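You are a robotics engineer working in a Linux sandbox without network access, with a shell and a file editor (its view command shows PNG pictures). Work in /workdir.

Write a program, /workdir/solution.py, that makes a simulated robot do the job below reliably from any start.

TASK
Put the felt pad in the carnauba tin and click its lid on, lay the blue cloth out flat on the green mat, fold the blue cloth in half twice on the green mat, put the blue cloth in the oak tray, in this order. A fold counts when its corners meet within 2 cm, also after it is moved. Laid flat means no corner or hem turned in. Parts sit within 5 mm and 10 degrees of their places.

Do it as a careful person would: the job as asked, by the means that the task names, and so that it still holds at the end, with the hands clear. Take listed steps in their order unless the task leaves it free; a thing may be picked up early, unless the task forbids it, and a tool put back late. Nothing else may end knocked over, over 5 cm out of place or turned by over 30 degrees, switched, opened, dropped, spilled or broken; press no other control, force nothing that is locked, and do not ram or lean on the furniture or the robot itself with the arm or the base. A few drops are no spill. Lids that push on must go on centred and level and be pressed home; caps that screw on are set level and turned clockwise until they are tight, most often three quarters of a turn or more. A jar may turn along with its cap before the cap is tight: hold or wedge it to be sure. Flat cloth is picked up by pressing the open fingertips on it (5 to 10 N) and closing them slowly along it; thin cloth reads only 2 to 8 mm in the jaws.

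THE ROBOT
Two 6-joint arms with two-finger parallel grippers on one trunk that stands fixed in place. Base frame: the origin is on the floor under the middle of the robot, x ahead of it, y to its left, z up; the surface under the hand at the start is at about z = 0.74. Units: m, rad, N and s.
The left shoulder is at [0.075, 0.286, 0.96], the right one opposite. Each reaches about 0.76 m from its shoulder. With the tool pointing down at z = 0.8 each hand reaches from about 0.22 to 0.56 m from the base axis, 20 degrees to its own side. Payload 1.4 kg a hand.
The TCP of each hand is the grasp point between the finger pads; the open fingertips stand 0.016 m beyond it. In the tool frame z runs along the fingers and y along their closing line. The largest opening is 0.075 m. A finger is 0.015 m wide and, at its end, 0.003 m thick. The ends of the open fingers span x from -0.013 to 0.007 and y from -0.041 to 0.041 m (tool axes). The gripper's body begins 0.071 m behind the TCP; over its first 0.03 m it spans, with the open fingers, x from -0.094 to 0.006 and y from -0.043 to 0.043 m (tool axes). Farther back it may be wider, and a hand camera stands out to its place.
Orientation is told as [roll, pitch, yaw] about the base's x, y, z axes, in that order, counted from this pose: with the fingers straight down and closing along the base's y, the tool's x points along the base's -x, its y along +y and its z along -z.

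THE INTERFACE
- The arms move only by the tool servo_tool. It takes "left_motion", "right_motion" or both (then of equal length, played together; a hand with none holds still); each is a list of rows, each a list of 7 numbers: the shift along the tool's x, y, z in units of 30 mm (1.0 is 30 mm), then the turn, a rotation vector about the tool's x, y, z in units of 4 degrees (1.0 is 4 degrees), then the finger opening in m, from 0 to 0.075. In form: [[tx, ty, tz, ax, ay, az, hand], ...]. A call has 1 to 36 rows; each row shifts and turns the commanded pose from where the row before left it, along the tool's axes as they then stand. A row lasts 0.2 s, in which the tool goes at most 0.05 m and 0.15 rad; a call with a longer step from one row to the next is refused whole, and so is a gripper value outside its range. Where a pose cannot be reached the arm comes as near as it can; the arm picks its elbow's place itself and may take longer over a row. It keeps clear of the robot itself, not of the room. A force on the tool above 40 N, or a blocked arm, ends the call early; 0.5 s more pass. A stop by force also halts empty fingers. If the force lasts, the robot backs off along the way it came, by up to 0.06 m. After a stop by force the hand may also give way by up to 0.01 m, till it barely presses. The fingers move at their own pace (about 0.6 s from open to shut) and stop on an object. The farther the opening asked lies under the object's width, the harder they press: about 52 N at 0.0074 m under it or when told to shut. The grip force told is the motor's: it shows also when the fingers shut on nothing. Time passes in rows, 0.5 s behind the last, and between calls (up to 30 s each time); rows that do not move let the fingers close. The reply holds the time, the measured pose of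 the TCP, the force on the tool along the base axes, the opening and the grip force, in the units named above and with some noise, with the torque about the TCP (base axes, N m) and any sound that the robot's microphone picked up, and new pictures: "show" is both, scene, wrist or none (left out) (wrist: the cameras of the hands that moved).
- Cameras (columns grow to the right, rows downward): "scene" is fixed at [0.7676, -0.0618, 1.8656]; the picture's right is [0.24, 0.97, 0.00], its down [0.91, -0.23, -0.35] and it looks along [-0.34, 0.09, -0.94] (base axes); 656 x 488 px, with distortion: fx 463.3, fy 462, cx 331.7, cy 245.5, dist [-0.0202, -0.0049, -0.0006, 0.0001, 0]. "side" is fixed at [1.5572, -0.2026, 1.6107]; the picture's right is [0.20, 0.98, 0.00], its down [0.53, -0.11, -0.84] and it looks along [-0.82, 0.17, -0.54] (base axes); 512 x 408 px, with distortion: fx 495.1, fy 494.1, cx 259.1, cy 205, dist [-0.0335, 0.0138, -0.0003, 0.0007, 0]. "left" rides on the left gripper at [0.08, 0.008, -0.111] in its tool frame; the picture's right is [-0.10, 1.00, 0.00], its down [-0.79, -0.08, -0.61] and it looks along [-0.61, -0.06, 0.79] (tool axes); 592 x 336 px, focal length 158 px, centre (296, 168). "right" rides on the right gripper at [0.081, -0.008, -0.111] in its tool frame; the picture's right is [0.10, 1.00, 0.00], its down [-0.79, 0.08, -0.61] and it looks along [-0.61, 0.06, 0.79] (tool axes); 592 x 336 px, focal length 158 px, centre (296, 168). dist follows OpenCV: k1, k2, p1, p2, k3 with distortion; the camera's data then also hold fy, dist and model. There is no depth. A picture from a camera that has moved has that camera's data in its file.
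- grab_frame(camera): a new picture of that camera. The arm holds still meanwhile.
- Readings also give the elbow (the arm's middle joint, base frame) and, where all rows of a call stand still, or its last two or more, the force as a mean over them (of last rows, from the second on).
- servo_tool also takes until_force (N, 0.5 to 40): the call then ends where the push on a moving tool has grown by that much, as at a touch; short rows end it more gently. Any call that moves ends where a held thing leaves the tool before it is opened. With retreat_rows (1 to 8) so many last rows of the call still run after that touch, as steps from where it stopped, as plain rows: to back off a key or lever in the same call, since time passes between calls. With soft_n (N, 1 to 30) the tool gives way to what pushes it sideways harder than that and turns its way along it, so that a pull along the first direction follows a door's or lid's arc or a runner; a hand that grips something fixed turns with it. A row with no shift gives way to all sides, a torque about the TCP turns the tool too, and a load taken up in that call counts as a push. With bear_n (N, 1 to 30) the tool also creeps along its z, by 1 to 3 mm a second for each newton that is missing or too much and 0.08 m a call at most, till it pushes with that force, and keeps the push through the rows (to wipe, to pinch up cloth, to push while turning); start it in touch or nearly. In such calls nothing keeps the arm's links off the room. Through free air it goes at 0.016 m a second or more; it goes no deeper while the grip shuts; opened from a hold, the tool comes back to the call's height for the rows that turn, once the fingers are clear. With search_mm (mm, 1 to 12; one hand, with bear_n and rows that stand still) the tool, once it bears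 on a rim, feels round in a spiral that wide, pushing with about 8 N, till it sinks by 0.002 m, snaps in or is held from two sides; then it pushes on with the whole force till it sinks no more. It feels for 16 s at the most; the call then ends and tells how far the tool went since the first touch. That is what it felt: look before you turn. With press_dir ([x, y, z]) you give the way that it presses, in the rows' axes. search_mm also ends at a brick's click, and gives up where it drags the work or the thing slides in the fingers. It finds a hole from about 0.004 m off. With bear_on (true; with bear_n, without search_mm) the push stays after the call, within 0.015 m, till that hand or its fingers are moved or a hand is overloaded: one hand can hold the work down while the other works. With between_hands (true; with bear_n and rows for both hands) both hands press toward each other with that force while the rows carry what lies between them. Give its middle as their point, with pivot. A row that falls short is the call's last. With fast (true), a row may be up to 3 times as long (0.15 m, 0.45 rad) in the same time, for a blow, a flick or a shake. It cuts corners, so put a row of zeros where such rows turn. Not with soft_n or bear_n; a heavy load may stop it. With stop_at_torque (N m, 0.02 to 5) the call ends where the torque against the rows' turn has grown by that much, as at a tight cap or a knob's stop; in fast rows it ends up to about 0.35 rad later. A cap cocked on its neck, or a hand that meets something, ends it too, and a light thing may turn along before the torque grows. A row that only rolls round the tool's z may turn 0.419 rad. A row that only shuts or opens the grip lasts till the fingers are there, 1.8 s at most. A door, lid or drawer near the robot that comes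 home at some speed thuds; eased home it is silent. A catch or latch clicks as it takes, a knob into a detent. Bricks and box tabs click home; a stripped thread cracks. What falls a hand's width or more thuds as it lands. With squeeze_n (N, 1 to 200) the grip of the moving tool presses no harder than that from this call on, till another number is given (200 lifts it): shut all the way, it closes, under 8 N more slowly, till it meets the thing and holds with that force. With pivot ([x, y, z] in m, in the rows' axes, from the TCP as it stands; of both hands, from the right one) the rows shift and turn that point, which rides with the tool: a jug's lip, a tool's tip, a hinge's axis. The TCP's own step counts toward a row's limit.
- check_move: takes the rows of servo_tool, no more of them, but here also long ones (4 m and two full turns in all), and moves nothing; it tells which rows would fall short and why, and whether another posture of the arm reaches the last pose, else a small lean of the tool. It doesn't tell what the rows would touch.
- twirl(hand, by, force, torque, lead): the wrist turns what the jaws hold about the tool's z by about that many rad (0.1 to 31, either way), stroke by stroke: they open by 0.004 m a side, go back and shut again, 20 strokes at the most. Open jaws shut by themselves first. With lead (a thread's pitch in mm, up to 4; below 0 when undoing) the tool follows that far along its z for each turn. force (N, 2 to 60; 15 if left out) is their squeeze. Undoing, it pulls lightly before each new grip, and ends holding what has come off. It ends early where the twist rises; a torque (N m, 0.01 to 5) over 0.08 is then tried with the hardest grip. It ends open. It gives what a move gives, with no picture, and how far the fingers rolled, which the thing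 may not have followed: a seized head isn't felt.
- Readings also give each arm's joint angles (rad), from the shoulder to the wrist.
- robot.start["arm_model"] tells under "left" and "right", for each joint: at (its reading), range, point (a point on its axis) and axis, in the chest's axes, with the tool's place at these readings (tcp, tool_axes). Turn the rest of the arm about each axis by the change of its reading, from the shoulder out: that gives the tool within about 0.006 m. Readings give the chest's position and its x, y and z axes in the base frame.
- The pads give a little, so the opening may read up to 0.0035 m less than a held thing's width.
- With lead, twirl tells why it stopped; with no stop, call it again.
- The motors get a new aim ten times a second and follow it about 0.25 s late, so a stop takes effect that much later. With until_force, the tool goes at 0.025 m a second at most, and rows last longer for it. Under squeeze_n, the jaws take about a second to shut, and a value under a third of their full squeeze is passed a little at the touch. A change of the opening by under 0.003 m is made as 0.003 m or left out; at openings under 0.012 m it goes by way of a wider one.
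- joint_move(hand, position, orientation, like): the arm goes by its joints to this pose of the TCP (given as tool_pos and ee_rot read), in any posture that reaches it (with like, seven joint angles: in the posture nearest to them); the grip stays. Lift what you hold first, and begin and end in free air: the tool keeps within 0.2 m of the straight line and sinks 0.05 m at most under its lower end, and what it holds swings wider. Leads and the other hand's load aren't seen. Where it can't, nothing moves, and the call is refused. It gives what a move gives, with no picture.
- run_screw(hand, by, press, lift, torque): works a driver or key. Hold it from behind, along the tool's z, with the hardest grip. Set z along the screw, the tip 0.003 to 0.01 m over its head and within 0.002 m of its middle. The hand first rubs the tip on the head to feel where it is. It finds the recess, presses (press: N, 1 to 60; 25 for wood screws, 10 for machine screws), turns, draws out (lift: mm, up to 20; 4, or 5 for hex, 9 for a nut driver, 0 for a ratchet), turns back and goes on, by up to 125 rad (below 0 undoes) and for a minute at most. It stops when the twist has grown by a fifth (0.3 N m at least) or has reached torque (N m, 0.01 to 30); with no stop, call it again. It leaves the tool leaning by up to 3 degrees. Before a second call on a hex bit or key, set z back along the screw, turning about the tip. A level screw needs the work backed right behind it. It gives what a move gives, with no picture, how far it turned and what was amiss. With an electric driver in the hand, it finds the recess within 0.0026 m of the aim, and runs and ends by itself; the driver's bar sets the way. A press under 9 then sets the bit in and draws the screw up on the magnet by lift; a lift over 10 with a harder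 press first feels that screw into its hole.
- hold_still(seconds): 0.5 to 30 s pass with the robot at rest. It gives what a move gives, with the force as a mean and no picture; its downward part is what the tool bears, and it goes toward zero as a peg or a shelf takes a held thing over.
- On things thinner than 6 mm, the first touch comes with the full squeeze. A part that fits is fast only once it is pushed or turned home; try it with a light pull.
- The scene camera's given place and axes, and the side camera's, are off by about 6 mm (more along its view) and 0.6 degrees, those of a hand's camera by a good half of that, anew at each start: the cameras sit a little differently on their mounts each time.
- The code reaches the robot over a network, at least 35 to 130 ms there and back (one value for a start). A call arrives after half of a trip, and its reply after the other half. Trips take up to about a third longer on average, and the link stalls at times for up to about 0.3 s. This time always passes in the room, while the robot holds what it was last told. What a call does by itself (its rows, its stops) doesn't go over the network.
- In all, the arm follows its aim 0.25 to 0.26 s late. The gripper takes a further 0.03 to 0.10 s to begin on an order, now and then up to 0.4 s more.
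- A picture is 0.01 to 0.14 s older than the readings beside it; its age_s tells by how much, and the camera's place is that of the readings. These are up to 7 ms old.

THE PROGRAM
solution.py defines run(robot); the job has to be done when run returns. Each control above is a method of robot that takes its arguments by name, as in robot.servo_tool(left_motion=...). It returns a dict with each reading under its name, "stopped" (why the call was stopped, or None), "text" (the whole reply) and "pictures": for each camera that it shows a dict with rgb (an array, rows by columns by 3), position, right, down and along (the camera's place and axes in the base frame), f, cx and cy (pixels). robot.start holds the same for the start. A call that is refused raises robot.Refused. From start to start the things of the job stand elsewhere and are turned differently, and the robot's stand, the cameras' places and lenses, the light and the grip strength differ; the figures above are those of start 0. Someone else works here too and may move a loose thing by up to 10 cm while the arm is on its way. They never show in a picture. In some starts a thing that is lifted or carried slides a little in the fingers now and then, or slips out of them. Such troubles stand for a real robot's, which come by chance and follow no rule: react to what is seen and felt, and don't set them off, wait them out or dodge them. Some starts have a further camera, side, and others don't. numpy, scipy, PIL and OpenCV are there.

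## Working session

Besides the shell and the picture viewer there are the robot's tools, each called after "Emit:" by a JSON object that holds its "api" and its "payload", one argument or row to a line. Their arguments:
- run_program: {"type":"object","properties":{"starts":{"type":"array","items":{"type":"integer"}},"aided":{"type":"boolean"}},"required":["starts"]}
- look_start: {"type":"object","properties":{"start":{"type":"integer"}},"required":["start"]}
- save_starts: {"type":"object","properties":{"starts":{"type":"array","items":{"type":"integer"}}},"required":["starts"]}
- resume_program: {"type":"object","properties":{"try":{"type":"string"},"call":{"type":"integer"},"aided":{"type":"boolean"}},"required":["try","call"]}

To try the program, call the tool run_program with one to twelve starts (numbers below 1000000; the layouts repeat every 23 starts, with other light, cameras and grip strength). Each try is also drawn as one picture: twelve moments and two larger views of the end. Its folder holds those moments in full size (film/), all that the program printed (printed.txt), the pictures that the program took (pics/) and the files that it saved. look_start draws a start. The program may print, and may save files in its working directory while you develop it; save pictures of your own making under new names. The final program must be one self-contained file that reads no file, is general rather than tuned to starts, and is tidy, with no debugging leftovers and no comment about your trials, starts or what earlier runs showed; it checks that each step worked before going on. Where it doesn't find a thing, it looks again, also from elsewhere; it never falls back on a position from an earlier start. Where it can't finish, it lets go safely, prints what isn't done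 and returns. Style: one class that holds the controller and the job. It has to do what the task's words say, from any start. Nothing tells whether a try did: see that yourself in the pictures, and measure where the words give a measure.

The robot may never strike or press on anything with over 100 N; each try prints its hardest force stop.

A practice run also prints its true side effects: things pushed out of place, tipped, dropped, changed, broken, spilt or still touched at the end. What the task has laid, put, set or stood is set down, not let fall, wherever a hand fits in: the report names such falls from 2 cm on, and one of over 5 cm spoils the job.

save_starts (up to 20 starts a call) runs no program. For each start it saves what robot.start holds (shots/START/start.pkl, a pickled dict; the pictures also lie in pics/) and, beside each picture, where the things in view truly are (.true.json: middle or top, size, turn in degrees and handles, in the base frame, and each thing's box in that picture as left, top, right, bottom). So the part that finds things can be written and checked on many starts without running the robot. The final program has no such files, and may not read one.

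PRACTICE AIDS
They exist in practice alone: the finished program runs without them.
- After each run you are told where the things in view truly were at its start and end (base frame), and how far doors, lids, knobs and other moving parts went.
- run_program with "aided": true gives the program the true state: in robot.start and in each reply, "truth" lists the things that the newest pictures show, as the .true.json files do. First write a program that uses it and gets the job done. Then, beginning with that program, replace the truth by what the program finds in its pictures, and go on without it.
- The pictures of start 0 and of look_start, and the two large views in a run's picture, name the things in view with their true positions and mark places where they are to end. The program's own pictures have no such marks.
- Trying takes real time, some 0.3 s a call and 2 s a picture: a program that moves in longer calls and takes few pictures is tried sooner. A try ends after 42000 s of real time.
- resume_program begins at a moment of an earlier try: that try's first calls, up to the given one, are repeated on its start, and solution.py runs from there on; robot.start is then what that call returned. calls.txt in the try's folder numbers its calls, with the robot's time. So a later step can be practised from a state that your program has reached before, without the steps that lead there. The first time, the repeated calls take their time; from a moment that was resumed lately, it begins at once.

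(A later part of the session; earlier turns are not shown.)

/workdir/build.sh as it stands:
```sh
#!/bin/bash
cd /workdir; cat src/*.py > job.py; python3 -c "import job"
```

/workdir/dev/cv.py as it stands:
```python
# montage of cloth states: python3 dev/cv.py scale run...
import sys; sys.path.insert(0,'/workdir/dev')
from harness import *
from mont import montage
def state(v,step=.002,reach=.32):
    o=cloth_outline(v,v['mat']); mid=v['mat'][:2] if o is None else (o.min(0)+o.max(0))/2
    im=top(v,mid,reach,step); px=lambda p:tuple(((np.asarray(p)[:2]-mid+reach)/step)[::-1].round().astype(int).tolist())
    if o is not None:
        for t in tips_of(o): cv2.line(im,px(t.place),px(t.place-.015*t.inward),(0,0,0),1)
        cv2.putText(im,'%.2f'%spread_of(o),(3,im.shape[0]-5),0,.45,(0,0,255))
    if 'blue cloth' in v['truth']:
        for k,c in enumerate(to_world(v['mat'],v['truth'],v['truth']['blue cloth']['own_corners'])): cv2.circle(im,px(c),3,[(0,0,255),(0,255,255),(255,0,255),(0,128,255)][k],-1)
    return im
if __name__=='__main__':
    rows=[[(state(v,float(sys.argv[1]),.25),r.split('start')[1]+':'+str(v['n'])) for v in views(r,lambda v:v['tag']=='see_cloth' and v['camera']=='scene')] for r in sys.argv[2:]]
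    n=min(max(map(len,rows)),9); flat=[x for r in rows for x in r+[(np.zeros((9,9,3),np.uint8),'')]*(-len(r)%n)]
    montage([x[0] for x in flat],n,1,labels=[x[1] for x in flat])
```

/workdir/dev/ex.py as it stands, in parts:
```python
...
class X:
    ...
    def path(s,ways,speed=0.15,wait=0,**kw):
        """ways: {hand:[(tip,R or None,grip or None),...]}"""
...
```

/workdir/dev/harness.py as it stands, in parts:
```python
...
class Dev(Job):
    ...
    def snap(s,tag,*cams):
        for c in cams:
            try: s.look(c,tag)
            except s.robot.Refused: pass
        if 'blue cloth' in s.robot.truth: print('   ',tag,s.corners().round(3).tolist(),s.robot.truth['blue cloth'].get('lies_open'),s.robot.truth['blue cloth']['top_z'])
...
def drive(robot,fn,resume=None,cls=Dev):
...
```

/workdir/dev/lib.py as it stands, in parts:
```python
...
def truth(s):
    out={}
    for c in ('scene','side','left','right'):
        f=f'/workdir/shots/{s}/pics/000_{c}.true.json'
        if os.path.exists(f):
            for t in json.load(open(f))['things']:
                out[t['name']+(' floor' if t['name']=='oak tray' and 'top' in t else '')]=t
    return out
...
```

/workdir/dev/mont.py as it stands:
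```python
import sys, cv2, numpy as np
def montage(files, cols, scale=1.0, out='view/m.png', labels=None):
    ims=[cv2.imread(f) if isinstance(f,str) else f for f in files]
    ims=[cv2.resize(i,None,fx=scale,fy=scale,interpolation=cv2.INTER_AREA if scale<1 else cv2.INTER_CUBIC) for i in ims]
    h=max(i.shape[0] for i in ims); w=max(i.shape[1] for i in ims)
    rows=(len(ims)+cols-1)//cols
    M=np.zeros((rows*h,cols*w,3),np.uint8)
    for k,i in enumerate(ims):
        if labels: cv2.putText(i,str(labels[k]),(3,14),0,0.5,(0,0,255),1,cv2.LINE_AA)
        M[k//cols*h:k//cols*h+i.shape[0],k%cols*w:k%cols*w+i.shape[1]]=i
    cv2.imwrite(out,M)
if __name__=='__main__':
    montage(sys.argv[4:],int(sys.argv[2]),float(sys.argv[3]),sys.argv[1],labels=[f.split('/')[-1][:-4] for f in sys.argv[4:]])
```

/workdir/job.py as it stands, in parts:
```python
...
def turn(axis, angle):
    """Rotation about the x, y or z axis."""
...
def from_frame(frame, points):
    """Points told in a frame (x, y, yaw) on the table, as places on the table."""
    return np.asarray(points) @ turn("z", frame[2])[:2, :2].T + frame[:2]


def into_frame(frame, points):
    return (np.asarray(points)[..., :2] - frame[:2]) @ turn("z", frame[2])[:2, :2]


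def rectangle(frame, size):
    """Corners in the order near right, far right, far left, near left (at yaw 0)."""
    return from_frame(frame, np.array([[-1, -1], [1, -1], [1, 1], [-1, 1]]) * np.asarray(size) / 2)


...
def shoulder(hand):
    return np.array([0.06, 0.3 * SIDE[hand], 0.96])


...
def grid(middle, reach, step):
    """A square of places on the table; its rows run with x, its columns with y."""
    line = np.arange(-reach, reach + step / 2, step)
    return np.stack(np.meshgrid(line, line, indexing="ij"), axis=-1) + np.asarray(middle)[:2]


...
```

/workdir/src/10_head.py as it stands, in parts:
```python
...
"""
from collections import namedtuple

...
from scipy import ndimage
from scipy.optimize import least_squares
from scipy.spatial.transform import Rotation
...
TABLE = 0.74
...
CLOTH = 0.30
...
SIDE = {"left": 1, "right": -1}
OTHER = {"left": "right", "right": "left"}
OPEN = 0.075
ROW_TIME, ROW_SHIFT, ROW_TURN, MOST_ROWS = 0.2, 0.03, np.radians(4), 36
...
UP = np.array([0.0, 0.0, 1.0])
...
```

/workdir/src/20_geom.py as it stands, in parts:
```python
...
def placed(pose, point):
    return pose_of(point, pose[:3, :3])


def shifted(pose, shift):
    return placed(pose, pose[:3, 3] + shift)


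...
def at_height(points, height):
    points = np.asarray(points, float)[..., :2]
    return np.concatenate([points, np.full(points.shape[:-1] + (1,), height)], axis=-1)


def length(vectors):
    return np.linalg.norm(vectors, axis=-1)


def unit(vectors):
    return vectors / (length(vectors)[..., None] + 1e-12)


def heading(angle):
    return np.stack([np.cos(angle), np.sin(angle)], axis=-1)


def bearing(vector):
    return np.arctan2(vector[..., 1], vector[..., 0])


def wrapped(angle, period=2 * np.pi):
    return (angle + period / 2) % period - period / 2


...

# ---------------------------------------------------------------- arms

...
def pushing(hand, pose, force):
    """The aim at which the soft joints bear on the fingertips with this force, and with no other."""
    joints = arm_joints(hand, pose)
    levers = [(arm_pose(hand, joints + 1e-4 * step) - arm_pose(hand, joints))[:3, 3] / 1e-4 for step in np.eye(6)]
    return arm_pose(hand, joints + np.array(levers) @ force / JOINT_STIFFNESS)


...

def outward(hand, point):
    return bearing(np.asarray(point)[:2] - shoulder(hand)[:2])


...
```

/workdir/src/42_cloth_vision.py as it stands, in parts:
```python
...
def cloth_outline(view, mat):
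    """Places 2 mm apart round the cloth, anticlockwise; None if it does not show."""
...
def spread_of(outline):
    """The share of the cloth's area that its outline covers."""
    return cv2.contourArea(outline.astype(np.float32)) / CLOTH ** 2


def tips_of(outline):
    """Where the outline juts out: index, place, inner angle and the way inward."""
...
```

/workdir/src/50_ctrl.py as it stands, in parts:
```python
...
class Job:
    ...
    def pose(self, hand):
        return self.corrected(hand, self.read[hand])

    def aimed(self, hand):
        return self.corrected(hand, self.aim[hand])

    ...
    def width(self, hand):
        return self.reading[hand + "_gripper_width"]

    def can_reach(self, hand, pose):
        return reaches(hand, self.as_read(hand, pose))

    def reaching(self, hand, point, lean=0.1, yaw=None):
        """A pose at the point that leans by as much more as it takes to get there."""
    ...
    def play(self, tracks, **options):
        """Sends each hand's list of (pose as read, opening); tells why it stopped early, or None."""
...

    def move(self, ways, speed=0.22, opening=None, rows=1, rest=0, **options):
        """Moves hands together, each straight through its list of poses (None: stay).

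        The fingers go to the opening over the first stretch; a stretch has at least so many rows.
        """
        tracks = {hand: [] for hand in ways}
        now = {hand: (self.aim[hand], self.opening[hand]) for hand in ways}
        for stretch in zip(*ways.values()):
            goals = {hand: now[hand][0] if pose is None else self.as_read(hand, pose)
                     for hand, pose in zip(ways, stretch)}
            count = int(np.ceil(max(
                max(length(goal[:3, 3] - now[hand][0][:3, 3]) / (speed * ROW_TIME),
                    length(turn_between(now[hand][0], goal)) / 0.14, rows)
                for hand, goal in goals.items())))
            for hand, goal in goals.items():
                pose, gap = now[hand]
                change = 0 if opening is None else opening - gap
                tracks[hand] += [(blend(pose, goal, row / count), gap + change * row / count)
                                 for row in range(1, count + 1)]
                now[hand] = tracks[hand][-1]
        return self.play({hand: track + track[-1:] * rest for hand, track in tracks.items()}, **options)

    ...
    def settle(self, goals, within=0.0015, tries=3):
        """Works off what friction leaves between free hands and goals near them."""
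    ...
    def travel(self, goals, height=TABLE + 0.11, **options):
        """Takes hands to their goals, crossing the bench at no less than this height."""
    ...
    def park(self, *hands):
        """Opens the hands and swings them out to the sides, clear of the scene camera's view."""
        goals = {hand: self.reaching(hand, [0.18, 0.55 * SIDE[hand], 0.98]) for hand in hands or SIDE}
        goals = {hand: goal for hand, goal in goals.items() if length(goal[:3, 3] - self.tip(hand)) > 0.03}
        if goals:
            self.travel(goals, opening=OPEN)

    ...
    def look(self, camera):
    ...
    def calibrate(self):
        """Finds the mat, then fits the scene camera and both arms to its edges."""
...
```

View /workdir/view/m.png

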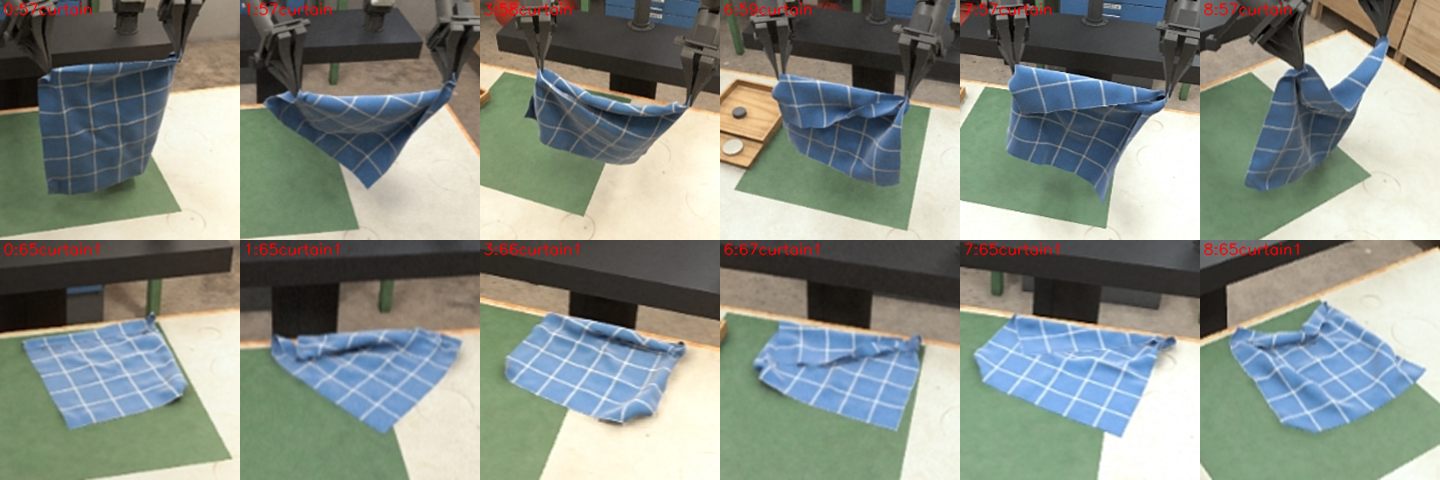

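```bash
cd /workdir && cat > dev/lay.py <<'E'
import sys; sys.path.insert(0,'/workdir/dev')
from lib import *
import job as J
ims=[];L=[]
for s in range(23):
    t=truth(s); m=np.array(t['green mat']['top'][:2]); f=t.get('oak tray floor'); fr=np.r_[f['top'][:2],np.radians(f.get('yaw',f.get('turn'))-90)]
    im=np.full((180,230,3),255,np.uint8); px=lambda p:((np.asarray(p)-[0,-.75])*200)[...,::-1].astype(np.int32)
    cv2.fillPoly(im,[px(J.rectangle(np.r_[m,0],.44))],(120,190,120))
    T=J.from_frame(fr,[[-.114,-.114],[.198,-.114],[.198,.114],[-.114,.114]]); cv2.fillPoly(im,[px(T)],(100,170,220)); cv2.polylines(im,[px(J.rectangle(fr,.228))],True,(0,60,120))
    for h in J.SIDE: cv2.circle(im,tuple(px(J.shoulder(h)[:2]).tolist()),104,(200,0,0)); cv2.circle(im,tuple(px(J.shoulder(h)[:2]).tolist()),134,(200,180,180))
    best=None
    for yaw in np.radians(np.arange(-45,45,5)):
      g=J.grid([0,0],.15,.01).reshape(-1,2)@J.turn('z',yaw)[:2,:2].T
      for c in J.grid(m,.14,.01).reshape(-1,2):
        p=g+c; q=J.into_frame(fr,p)
        if ((q[:,0]>-.124)&(q[:,0]<.208)&(abs(q[:,1])<.124)).any(): continue
        over=abs(p-m).max()-.22
        if best is None or over<best[0]: best=(over,np.r_[c,yaw])
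    cv2.polylines(im,[px(J.rectangle(best[1],.3))],True,(255,0,0),2); ims.append(im); L.append('%d over %.0f'%(s,best[0]*1000))
montage(ims,6,1,labels=L); print(f); print(t['green mat'])
E
python3 dev/lay.py
```

```text
{'name': 'oak tray', 'top': [0.467, -0.351, 0.748], 'size': [0.208, 0.208], 'yaw': 28.0}
{'name': 'green mat', 'top': [0.52, -0.08, 0.74], 'size': [0.44, 0.44], 'yaw': -90.0}
```

View /workdir/view/m.png

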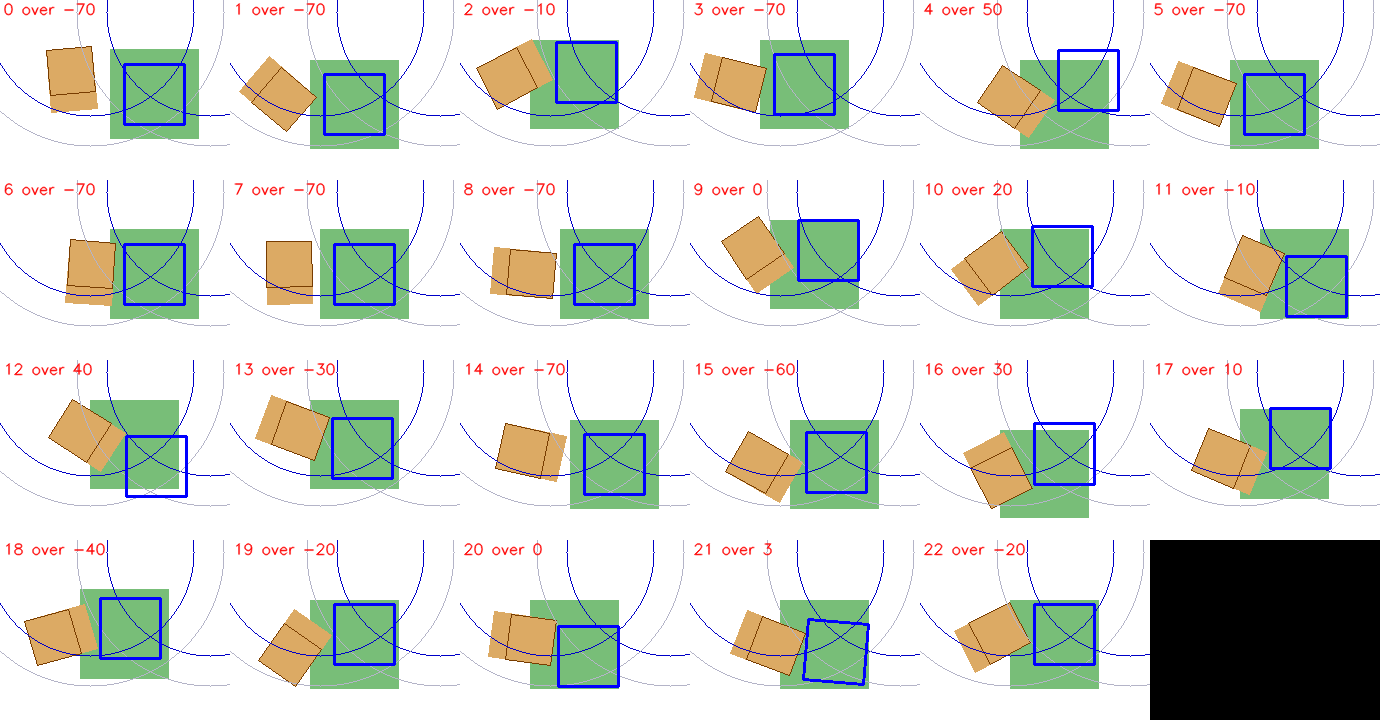

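```bash
cd /workdir && python3 - <<'E'
s=open('src/50_ctrl.py').read()
s=s.replace('rows=1, rest=0, **options):','rows=1, rest=0, calm=False, **options):')
s=s.replace('''        return self.play({hand: track + track[-1:] * rest''','''        if calm:
            tracks = {hand: calmed([(self.aim[hand], self.opening[hand])] + track) for hand, track in tracks.items()}
        return self.play({hand: track + track[-1:] * rest''')
open('src/50_ctrl.py','w').write(s)
s=open('src/20_geom.py').read()
s=s.replace('''def outward(''','''def calmed(track):
    """A track of (pose, opening) averaged over one swing of the hanging cloth, so that it sets off none."""
    track = track[:1] + track + track[-1:] * 2
    points = ndimage.uniform_filter1d([pose[:3, 3] for pose, _ in track], 5, axis=0, mode="nearest")
    return [(placed(pose, point), opening) for (pose, opening), point in zip(track, points)]


def outward(''')
open('src/20_geom.py','w').write(s)
E
cat >> src/42_cloth_vision.py <<'E'
def four_corners(outline):
    """Corners of the four straight sides that fit the outline, and how far it strays from them."""
    box = cv2.boxPoints(cv2.minAreaRect(outline.astype(np.float32) * 1000)) / 1000
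    corners = box[np.argsort(bearing(box - box.mean(axis=0)))].astype(float)
    for _ in range(3):
        gaps = abs(np.array([aside(first, second, outline) for first, second in sides_of(corners)]))
        lines = []
        for side in range(4):
            points = outline[gaps.argmin(axis=0) == side].astype(np.float32) * 1000
            if len(points) < 10:
                return corners, CLOTH
            dx, dy, x, y = cv2.fitLine(points, cv2.DIST_L1, 0, 0.01, 0.01).ravel()
            lines.append([dy, -dx, (dx * y - dy * x) / 1000])
        crossings = np.cross(np.roll(lines, 1, axis=0), lines)
        if abs(crossings[:, 2]).min() < 0.5:
            return corners, CLOTH
        corners = (crossings[:, :2] / crossings[:, 2:]).astype(float)
    return corners, max(gaps.min(axis=0).max(), 0.7 * length(outline[:, None] - corners).min(axis=0).max())


E
python3 - <<'E'
s=open('/workdir/src/20_geom.py').read()
s=s.replace('''# ---------------------------------------------------------------- arms''','''def sides_of(corners):
    return zip(corners, np.roll(corners, -1, axis=0))


def aside(first, second, points):
    """How far points lie to the left of the line from first to second."""
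    return (points - first) @ heading(bearing(second - first) + np.pi / 2)


# ---------------------------------------------------------------- arms''')
open('/workdir/src/20_geom.py','w').write(s)
E
cat > src/70_cloth.py <<'E'
    # ------------------------------------------------------------ handling cloth

    def see_cloth(self):
        self.park()
        return cloth_outline(self.look("scene"), self.mat)

    def over(self, places, height, yaw=None):
        return {hand: self.reaching(hand, at_height(place, TABLE + height), yaw=yaw) for hand, place in places.items()}

    def sweep(self, *stations, **options):
        """Takes hands through stations, each of which gives every hand's pose."""
        return self.move({hand: [station[hand] for station in stations] for hand in stations[0]}, **options)

    def pinch(self, places, yaw=None):
        """Pinches the cloth up at each hand's place; tells whether all hands hold it."""
        self.travel(self.over(places, 0.015, yaw), opening=PINCH, height=TABLE + 0.08)
        self.settle(self.over(places, 0.012, yaw), within=0.003, tries=2)
        down = self.over(places, -0.002, yaw)
        self.sweep(down, {hand: pushing(hand, pose, -5 * UP) for hand, pose in down.items()}, rows=2)
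        self.sweep(dict.fromkeys(places), opening=0.0, rows=2, squeeze_n=200)
        self.sweep(down, self.over(places, 0.02, yaw), rows=2)
        return self.holding(*places)

    def holding(self, *hands):
        return all(self.width(hand) > 0.0008 for hand in hands)

    def let_go(self, *hands):
        self.sweep(dict.fromkeys(hands), opening=PINCH)
        self.sweep({hand: shifted(self.aimed(hand), 0.05 * UP) for hand in hands}, speed=0.12)

    def carry(self, way, yaw=None, speed=0.2):
        """Takes hands smoothly along a way of (places, height), leaning as each point needs it."""
        hands = list(way[0][0])
        points = np.array([[self.aimed(hand)[:3, 3] for hand in hands]]
                          + [[at_height(places[hand], TABLE + height) for hand in hands] for places, height in way])
        along = np.r_[0, np.cumsum(length(np.diff(points, axis=0)).max(axis=1) + 1e-6)]
        first_yaws = [bearing(self.aim[hand][:3, 1]) - np.pi / 2 for hand in hands]
        stations = []
        for gone in np.linspace(0, along[-1], int(along[-1] / (0.95 * speed * ROW_TIME)) + 2)[1:]:
            stations.append({})
            for hand, point, first in zip(hands, interp1d(along, points, axis=0)(gone), first_yaws):
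                change = wrapped((outward(hand, point) if yaw is None else yaw) - first)
                stations[-1][hand] = self.reaching(hand, point, yaw=first + change * min(1, gone / along[1]))
        self.sweep(*stations, speed=speed, calm=True)
        return self.holding(*hands)

    def stretch(self, middle, height, gap):
        """Draws the hands apart until the cloth between them is taut; tells how far apart that is."""
        for wider in np.arange(gap + 0.03, 1.5 * CLOTH, 0.03):
            self.sweep(self.over(abreast(middle, wider), height, 0.0), rows=2)
            gap = self.tip("left")[1] - self.tip("right")[1]
            if wider - gap > 0.014 or not self.holding(*SIDE):
                break
        return gap

    def hang_out(self, tip):
        """Lifts the cloth by one tip and draws it out on the bench, so that its farthest corner trails."""
        x, y = self.spot[0] - 0.02, max(self.spot[1] - 0.12, -0.15)
        if self.pinch({"left": tip.place + 0.018 * tip.inward}):
            self.carry([({"left": [x, max(y, tip.place[1] - 0.2)]}, 0.45), ({"left": [x, y]}, 0.45)])
            self.carry([({"left": [x, y + 0.1]}, 0.39), ({"left": [x, y + 0.5]}, 0.01)])
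        self.let_go("left")

    def lay_out(self, outline, left, right):
        """Lifts the cloth by two tips, stretches it and lays it down trailing from the hands."""
        places, yaw = hem_places(left, right)
        trail = np.sign(aside(left.place, right.place, outline).mean())
        end = self.spot - [trail * (CLOTH / 2 - 0.01), 0]
        start = end + [trail * 0.37, 0]
        start[0] = max(start[0], 0.25)
        gap = length(places["left"] - places["right"]) - PINCH
        if self.pinch(places, yaw):
            self.carry([(abreast(self.spot, gap), 0.33), (abreast(start, gap), 0.33)], 0.0)
            gap = self.stretch(start, 0.33, gap) - 0.005
            self.snap("curtain", "side")
            self.carry([(abreast(start, gap), 0.31), (abreast(end + [trail * 0.29, 0], gap), 0.26),
                        (abreast(end + [trail * 0.03, 0], gap), 0.015), (abreast(end, gap), 0.004)], 0.0, 0.16)
            self.snap("laid", "side", "left")
        self.let_go(*SIDE)

    def best_pair(self, outline, released):
        """The two tips most like neighbouring corners that the hands can take, left one first."""
        def flaws(left, right):
            bulge = aside(left.place, right.place, outline)
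            return (abs(length(left.place - right.place) - CLOTH) + min(bulge.max(), -bulge.min())
                    + sum(0.04 * abs(tip.angle - np.pi / 2)
                          + 0.03 * any(length(tip.place - place) < 0.06 for place in released)
                          for tip in (left, right)))

        for left, right in sorted(permutations(tips_of(outline), 2), key=lambda pair: flaws(*pair)):
            places, yaw = hem_places(left, right)
            if abs(yaw) < 1.0 and all(self.can_reach(*item) for item in self.over(places, 0, yaw).items()):
                return left, right
        return None

    def fold(self, picks, drops, yaw):
        if self.pinch(picks, yaw):
            hands = list(picks)
            self.snap("pinched", "side", hands[0])
            way = [({hand: picks[hand] + part * (drops[hand] - picks[hand]) for hand in picks}, height)
                   for part, height in ((0.15, 0.07), (0.35, 0.105), (0.55, 0.11), (0.8, 0.075), (1.0, 0.015))]
            self.carry(way, yaw, 0.12)
            self.settle(self.over(drops, 0.01, yaw), within=0.003, tries=2)
            self.snap("folded", "side", hands[0])
        self.let_go(*picks)

E
cat >> src/42_cloth_vision.py <<'E'
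def hem_places(left, right):
    """Where two hands pinch the hem between two tips, and the yaw at which they close along it."""
    along = unit(left.place - right.place)
    places = {hand: tip.place + 0.013 * tip.inward - SIDE[hand] * 0.008 * along
              for hand, tip in zip(SIDE, (left, right))}
    return places, wrapped(bearing(along) - np.pi / 2)


def abreast(middle, gap):
    return {hand: middle + np.array([0, side * gap / 2]) for hand, side in SIDE.items()}


E
sed -i 's/^from collections import namedtuple/from collections import namedtuple\nfrom itertools import permutations/; s/^from scipy.optimize/from scipy.interpolate import interp1d\nfrom scipy.optimize/; s/^OPEN = 0.075/OPEN, PINCH = 0.075, 0.028/' src/10_head.py
./build.sh
cat > solution.py <<'E'
import sys; sys.path.insert(0,'/workdir/dev')
from harness import *
def show(j,tag):
    o=j.see_cloth(); j.snap(tag,'side'); tips=tips_of(o); c,st=four_corners(o)
    print(tag,'spread %.2f stray %.3f'%(spread_of(o),st),c.round(3).tolist(),[(t.place.round(3).tolist(),int(np.degrees(t.angle))) for t in tips]); return o,tips,c,st
def exp(j):
    j.calibrate(); j.spot=np.clip([.42,0],j.mat[:2]-.045,j.mat[:2]+.045); print('spot',j.spot)
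    o,tips,c,st=show(j,'heap'); t=max(tips,key=lambda t:length(t.place-o.mean(0)))
    j.hang_out(t); rel=[]
    for k in range(5):
        o,tips,c,st=show(j,'state')
        if spread_of(o)>.92 and st<.01: break
        if k==4: return 'not flat'
        j.lay_out(o,*j.best_pair(o,rel)); rel=[j.tip(h)[:2] for h in SIDE]
    inset=lambda i,a,b: c[i]+np.array([[1,1],[-1,1],[-1,-1],[1,-1]][i])*[a,b]
    j.fold({'left':inset(2,.009,.017),'right':inset(1,.009,.017)},{'left':inset(3,.005,.027),'right':inset(0,.005,.027)},0.)
    o,tips,c,st=show(j,'fold1')
    j.fold({'left':(c[2]+c[3])/2-[0,.012]},{'left':(c[0]+c[1])/2+[0,.005]},-np.pi/2)
    show(j,'fold2'); return 'lays %d'%k
def run(robot): drive(robot,exp)
E
```

```text
(no output)
```

Emit:
{"api": "run_program", "payload": {
  "starts": [0,1,3,5,6,7,8,14],
  "aided": true
}}

```text
start 0: the program ran to its end; ended at 40 s after 32 calls; force stops 0; side effects: none; picture: runs/014_start0/film.png
truly, at the start (base frame, m): felt pad middle [0.379, -0.412, 0.757], turned 95.0 degrees; carnauba tin lid middle [0.506, -0.334, 0.765], turned 5.0 degrees; blue cloth middle [0.497, 0.381, 0.759], its own corners [[0.464, 0.439, 0.741], [0.408, 0.352, 0.753], [0.602, 0.358, 0.741], [0.563, 0.501, 0.741]], 25% lying open; green mat top [0.47, 0.02, 0.74], turned -90.0 degrees; oak tray top [0.355, -0.394, 0.748], turned 95.0 degrees; oak tray middle [0.397, -0.39, 0.756], turned 95.0 degrees; carnauba wax tin middle [0.515, -0.429, 0.769], turned 95.0 degrees
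truly, at the end (base frame, m): felt pad middle [0.379, -0.412, 0.757], turned 95.0 degrees; carnauba tin lid middle [0.506, -0.334, 0.765], turned 5.0 degrees; blue cloth middle [0.497, 0.381, 0.758], its own corners [[0.464, 0.439, 0.741], [0.408, 0.352, 0.753], [0.602, 0.358, 0.741], [0.564, 0.503, 0.741]], 25% lying open; green mat top [0.47, 0.02, 0.74], turned -90.0 degrees; oak tray top [0.355, -0.394, 0.748], turned 95.0 degrees; oak tray middle [0.397, -0.39, 0.756], turned 95.0 degrees; carnauba wax tin middle [0.515, -0.429, 0.769], turned 95.0 degrees
EXC TypeError('Value after * must be an iterable, not NoneType') real 51 cpu 2

start 1: the program ran to its end; ended at 175 s after 91 calls; force stops 0; side effects: none; picture: runs/014_start1/film.png
truly, at the start (base frame, m): felt pad middle [0.47, -0.484, 0.757], turned -41.0 degrees; carnauba tin lid middle [0.431, -0.628, 0.765], turned -131.0 degrees; blue cloth middle [0.507, 0.168, 0.761], its own corners [[0.46, 0.208, 0.741], [0.419, 0.128, 0.759], [0.609, 0.141, 0.741], [0.541, 0.289, 0.741]], 24% lying open; green mat top [0.52, -0.13, 0.74], turned -90.0 degrees; oak tray top [0.499, -0.48, 0.748], turned -41.0 degrees; carnauba wax tin middle [0.359, -0.566, 0.769], turned -41.0 degrees; oak tray middle [0.472, -0.512, 0.756], turned -41.0 degrees
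truly, at the end (base frame, m): felt pad middle [0.47, -0.484, 0.757], turned -41.0 degrees; carnauba tin lid middle [0.431, -0.628, 0.765], turned -131.0 degrees; blue cloth middle [0.521, -0.122, 0.744], its own corners [[0.542, -0.221, 0.741], [0.453, -0.32, 0.741], [0.327, -0.031, 0.741], [0.627, 0.075, 0.741]], 75% lying open; green mat top [0.52, -0.13, 0.74], turned -90.0 degrees; oak tray top [0.499, -0.48, 0.748], turned -41.0 degrees; carnauba wax tin middle [0.359, -0.566, 0.769], turned -41.0 degrees; oak tray middle [0.472, -0.512, 0.756], turned -41.0 degrees
not flat real 529 cpu 3

start 3: the program ran to its end; ended at 166 s after 88 calls; force stops 0; side effects: none; picture: runs/014_start3/film.png
truly, at the start (base frame, m): felt pad middle [0.401, -0.523, 0.757], turned -14.0 degrees; carnauba tin lid middle [0.433, -0.668, 0.765], turned -104.0 degrees; blue cloth middle [0.461, 0.138, 0.758], its own corners [[0.41, 0.177, 0.741], [0.369, 0.083, 0.746], [0.565, 0.102, 0.741], [0.507, 0.263, 0.741]], 27% lying open; green mat top [0.42, -0.18, 0.74], turned -90.0 degrees; oak tray top [0.426, -0.506, 0.748], turned -14.0 degrees; carnauba wax tin middle [0.34, -0.646, 0.769], turned -14.0 degrees; oak tray middle [0.416, -0.547, 0.756], turned -14.0 degrees
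truly, at the end (base frame, m): felt pad middle [0.401, -0.523, 0.757], turned -14.0 degrees; carnauba tin lid middle [0.433, -0.668, 0.765], turned -104.0 degrees; blue cloth middle [0.425, -0.146, 0.742], its own corners [[0.568, -0.235, 0.741], [0.264, -0.306, 0.741], [0.268, 0.02, 0.741], [0.579, 0.0, 0.741]], 92% lying open; green mat top [0.42, -0.18, 0.74], turned -90.0 degrees; oak tray top [0.426, -0.506, 0.748], turned -14.0 degrees; carnauba wax tin middle [0.34, -0.646, 0.769], turned -14.0 degrees; oak tray middle [0.416, -0.547, 0.756], turned -14.0 degrees
not flat real 535 cpu 3

start 5: the program ran to its end; ended at 160 s after 84 calls; force stops 0; side effects: none; picture: runs/014_start5/film.png
truly, at the start (base frame, m): felt pad middle [0.456, -0.479, 0.757], turned -21.0 degrees; carnauba tin lid middle [0.469, -0.628, 0.765], turned -111.0 degrees; blue cloth middle [0.556, 0.204, 0.76], its own corners [[0.527, 0.264, 0.741], [0.475, 0.183, 0.753], [0.625, 0.195, 0.741], [0.6, 0.32, 0.741]], 22% lying open; green mat top [0.52, -0.13, 0.74], turned -90.0 degrees; oak tray top [0.483, -0.466, 0.748], turned -21.0 degrees; carnauba wax tin middle [0.38, -0.594, 0.769], turned -21.0 degrees; oak tray middle [0.468, -0.505, 0.756], turned -21.0 degrees
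truly, at the end (base frame, m): felt pad middle [0.456, -0.479, 0.757], turned -21.0 degrees; carnauba tin lid middle [0.469, -0.628, 0.765], turned -111.0 degrees; blue cloth middle [0.551, -0.09, 0.745], its own corners [[0.616, -0.292, 0.741], [0.379, -0.088, 0.741], [0.63, 0.069, 0.747], [0.465, -0.128, 0.741]], 51% lying open; green mat top [0.52, -0.13, 0.74], turned -90.0 degrees; oak tray top [0.483, -0.466, 0.748], turned -21.0 degrees; carnauba wax tin middle [0.38, -0.594, 0.769], turned -21.0 degrees; oak tray middle [0.468, -0.505, 0.756], turned -21.0 degrees
not flat real 517 cpu 3

start 6: the program ran to its end; ended at 39 s after 32 calls; force stops 0; side effects: none; picture: runs/014_start6/film.png
truly, at the start (base frame, m): felt pad middle [0.442, -0.314, 0.757], turned 86.0 degrees; carnauba tin lid middle [0.579, -0.257, 0.765], turned -4.0 degrees; blue cloth middle [0.55, 0.362, 0.76], its own corners [[0.511, 0.409, 0.741], [0.453, 0.322, 0.748], [0.643, 0.351, 0.741], [0.58, 0.49, 0.741]], 23% lying open; green mat top [0.47, 0.02, 0.74], turned -90.0 degrees; oak tray top [0.421, -0.293, 0.748], turned 86.0 degrees; oak tray middle [0.463, -0.295, 0.756], turned 86.0 degrees; carnauba wax tin middle [0.574, -0.352, 0.769], turned 86.0 degrees
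truly, at the end (base frame, m): felt pad middle [0.442, -0.314, 0.757], turned 86.0 degrees; carnauba tin lid middle [0.579, -0.257, 0.765], turned -4.0 degrees; blue cloth middle [0.55, 0.362, 0.76], its own corners [[0.511, 0.409, 0.741], [0.453, 0.322, 0.748], [0.644, 0.351, 0.741], [0.583, 0.491, 0.741]], 23% lying open; green mat top [0.47, 0.02, 0.74], turned -90.0 degrees; oak tray top [0.421, -0.293, 0.748], turned 86.0 degrees
EXC TypeError('Value after * must be an iterable, not NoneType') real 52 cpu 2

start 7: the program ran to its end; ended at 166 s after 90 calls; force stops 0; side effects: none; picture: runs/014_start7/film.png
truly, at the start (base frame, m): felt pad middle [0.443, -0.473, 0.757], turned 91.0 degrees; carnauba tin lid middle [0.576, -0.406, 0.765], turned 1.0 degrees; blue cloth middle [0.496, 0.241, 0.758], its own corners [[0.444, 0.27, 0.741], [0.416, 0.173, 0.75], [0.589, 0.243, 0.743], [0.544, 0.37, 0.741]], 26% lying open; green mat top [0.47, -0.08, 0.74], turned -90.0 degrees; oak tray top [0.421, -0.454, 0.748], turned 91.0 degrees; oak tray middle [0.463, -0.453, 0.756], turned 91.0 degrees; carnauba wax tin middle [0.578, -0.501, 0.769], turned 91.0 degrees
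truly, at the end (base frame, m): felt pad middle [0.443, -0.473, 0.757], turned 91.0 degrees; carnauba tin lid middle [0.576, -0.406, 0.765], turned 1.0 degrees; blue cloth middle [0.418, -0.037, 0.742], its own corners [[0.568, 0.115, 0.753], [0.309, 0.104, 0.741], [0.271, -0.203, 0.741], [0.581, -0.179, 0.743]], 91% lying open; green mat top [0.47, -0.08, 0.74], turned -90.0 degrees; oak tray top [0.421, -0.454, 0.748], turned 91.0 degrees; oak tray middle [0.463, -0.453, 0.756], turned 91.0 degrees
not flat real 555 cpu 3

start 8: the program ran to its end; ended at 140 s after 74 calls; force stops 0; side effects: none; picture: runs/014_start8/film.png
truly, at the start (base frame, m): felt pad middle [0.447, -0.412, 0.757], turned -5.0 degrees; carnauba tin lid middle [0.499, -0.552, 0.765], turned -95.0 degrees; blue cloth middle [0.511, 0.252, 0.758], its own corners [[0.465, 0.295, 0.741], [0.431, 0.206, 0.763], [0.603, 0.267, 0.741], [0.583, 0.37, 0.741]], 25% lying open; green mat top [0.47, -0.03, 0.74], turned -90.0 degrees; oak tray top [0.469, -0.392, 0.748], turned -5.0 degrees; carnauba wax tin middle [0.405, -0.543, 0.769], turned -5.0 degrees; oak tray middle [0.465, -0.434, 0.756], turned -5.0 degrees
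truly, at the end (base frame, m): felt pad middle [0.447, -0.412, 0.757], turned -5.0 degrees; carnauba tin lid middle [0.499, -0.552, 0.765], turned -95.0 degrees; blue cloth middle [0.51, 0.256, 0.752], its own corners [[0.463, 0.32, 0.741], [0.437, 0.201, 0.766], [0.609, 0.267, 0.742], [0.554, 0.389, 0.741]], 28% lying open; green mat top [0.47, -0.03, 0.74], turned -90.0 degrees; oak tray top [0.469, -0.392, 0.748], turned -5.0 degrees; carnauba wax tin middle [0.405, -0.543, 0.769], turned -5.0 degrees; oak tray middle [0.465, -0.434, 0.756], turned -5.0 degrees
not flat real 344 cpu 3

start 14: the program ran to its end; ended at 152 s after 89 calls; force stops 0; side effects: none; picture: runs/014_start14/film.png
truly, at the start (base frame, m): felt pad middle [0.479, -0.42, 0.757], turned 168.0 degrees; carnauba tin lid middle [0.444, -0.275, 0.765], turned 78.0 degrees; blue cloth middle [0.562, 0.357, 0.758], its own corners [[0.541, 0.427, 0.741], [0.474, 0.355, 0.743], [0.642, 0.36, 0.741], [0.65, 0.439, 0.741]], 23% lying open; green mat top [0.52, 0.02, 0.74], turned -90.0 degrees; oak tray top [0.455, -0.437, 0.748], turned 168.0 degrees; oak tray middle [0.464, -0.396, 0.756], turned 168.0 degrees; carnauba wax tin middle [0.537, -0.296, 0.769], turned 168.0 degrees
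truly, at the end (base frame, m): felt pad middle [0.479, -0.42, 0.757], turned 168.0 degrees; carnauba tin lid middle [0.444, -0.275, 0.765], turned 78.0 degrees; blue cloth middle [0.579, 0.025, 0.747], its own corners [[0.64, -0.177, 0.741], [0.547, -0.049, 0.742], [0.621, 0.195, 0.756], [0.429, 0.053, 0.755]], 44% lying open; green mat top [0.52, 0.02, 0.74], turned -90.0 degrees; oak tray top [0.455, -0.437, 0.748], turned 168.0 degrees; oak tray middle [0.464, -0.396, 0.756], turned 168.0 degrees
not flat real 516 cpu 3
```

```bash
cd /workdir && python3 dev/cv.py .003 014_start{0,1,3,5,6,7,8,14}
```

```text
(no output)
```

View /workdir/view/m.png

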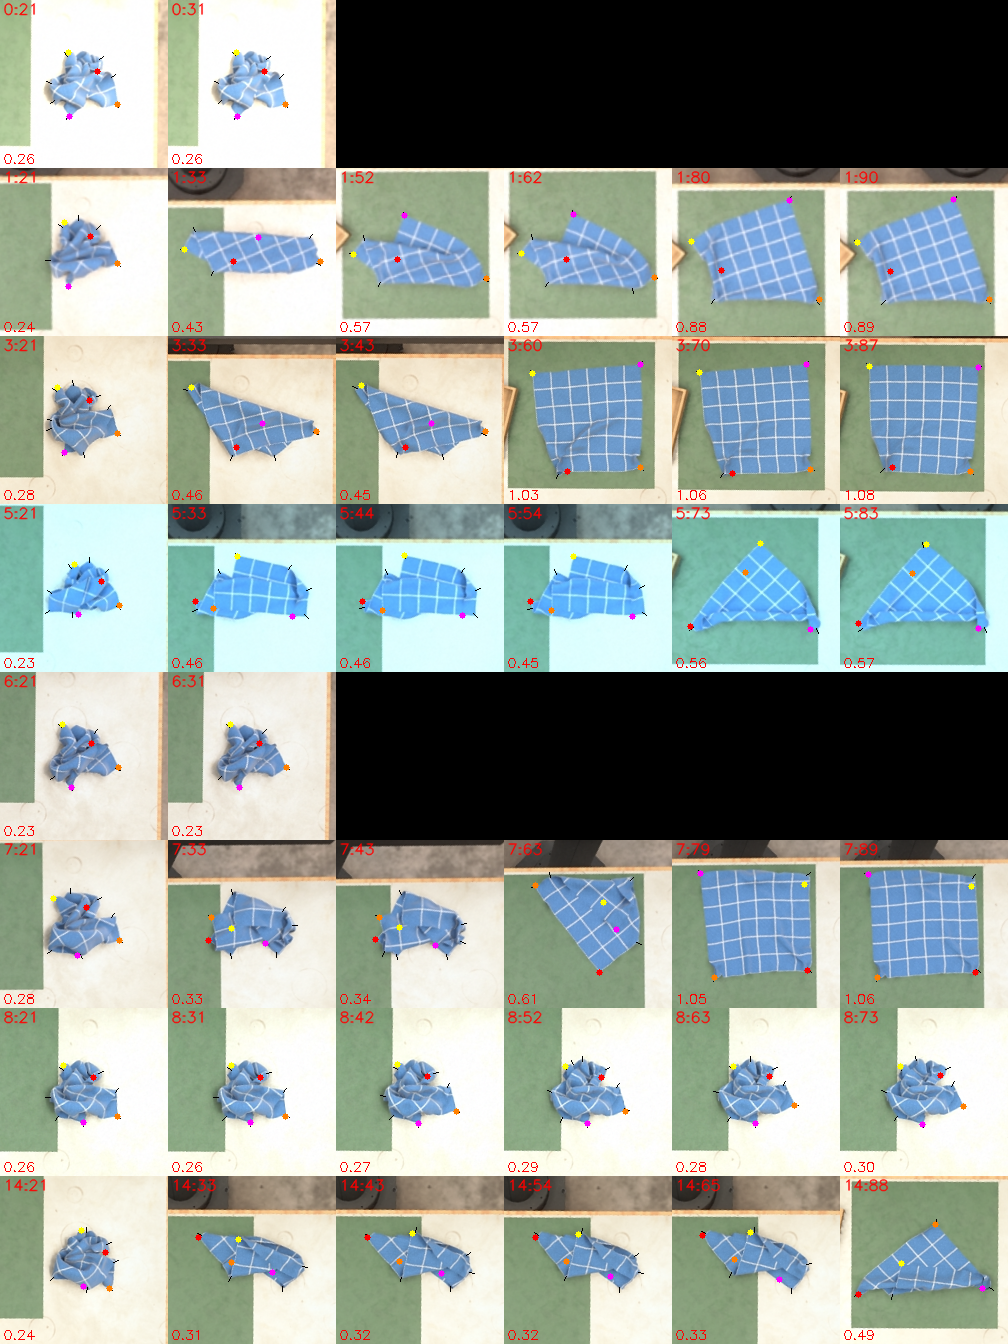

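```bash
cd /workdir && sed -n '/^#44/,$p' runs/014_start3/log.txt | cut -c1-170; sed -n '/^#23/,/^#30/p' runs/014_start0/log.txt | cut -c1-170; ls runs/014_start3/v | tail -n 14
```

```text
#23 t28+4.3 pinch l[0.545 0.466 0.76 ] F[-3 -1  0] w28.3 g0 
#24 t29+1.0 settle l[0.543 0.463 0.751] F[0 0 1] w28.3 g0 
#25 t31+1.9 sweep l[0.542 0.464 0.742] F[0 0 6] w27.4 g0 
#26 t33+1.4 sweep l[0.541 0.465 0.742] F[-2 -1  5] w0.0 g37 
#27 t34+1.4 sweep l[0.539 0.462 0.753] F[0 0 1] w0.0 g37 
#28 t35+1.0 sweep l[0.543 0.464 0.76 ] F[1 0 0] w28.1 g0 
#29 t36+1.2 sweep l[0.543 0.464 0.805] F[2 1 0] w28.1 g0 
#30 t40+3.2 park l[0.182 0.551 0.979] F[1 1 0] w75.0 g0 
043_scene_see_cloth.png
044_side_state.png
053_side_curtain.png
055_side_laid.png
056_left_laid.png
060_scene_see_cloth.png
061_side_state.png
070_scene_see_cloth.png
071_side_state.png
080_side_curtain.png
082_side_laid.png
083_left_laid.png
087_scene_see_cloth.png
088_side_state.png
```

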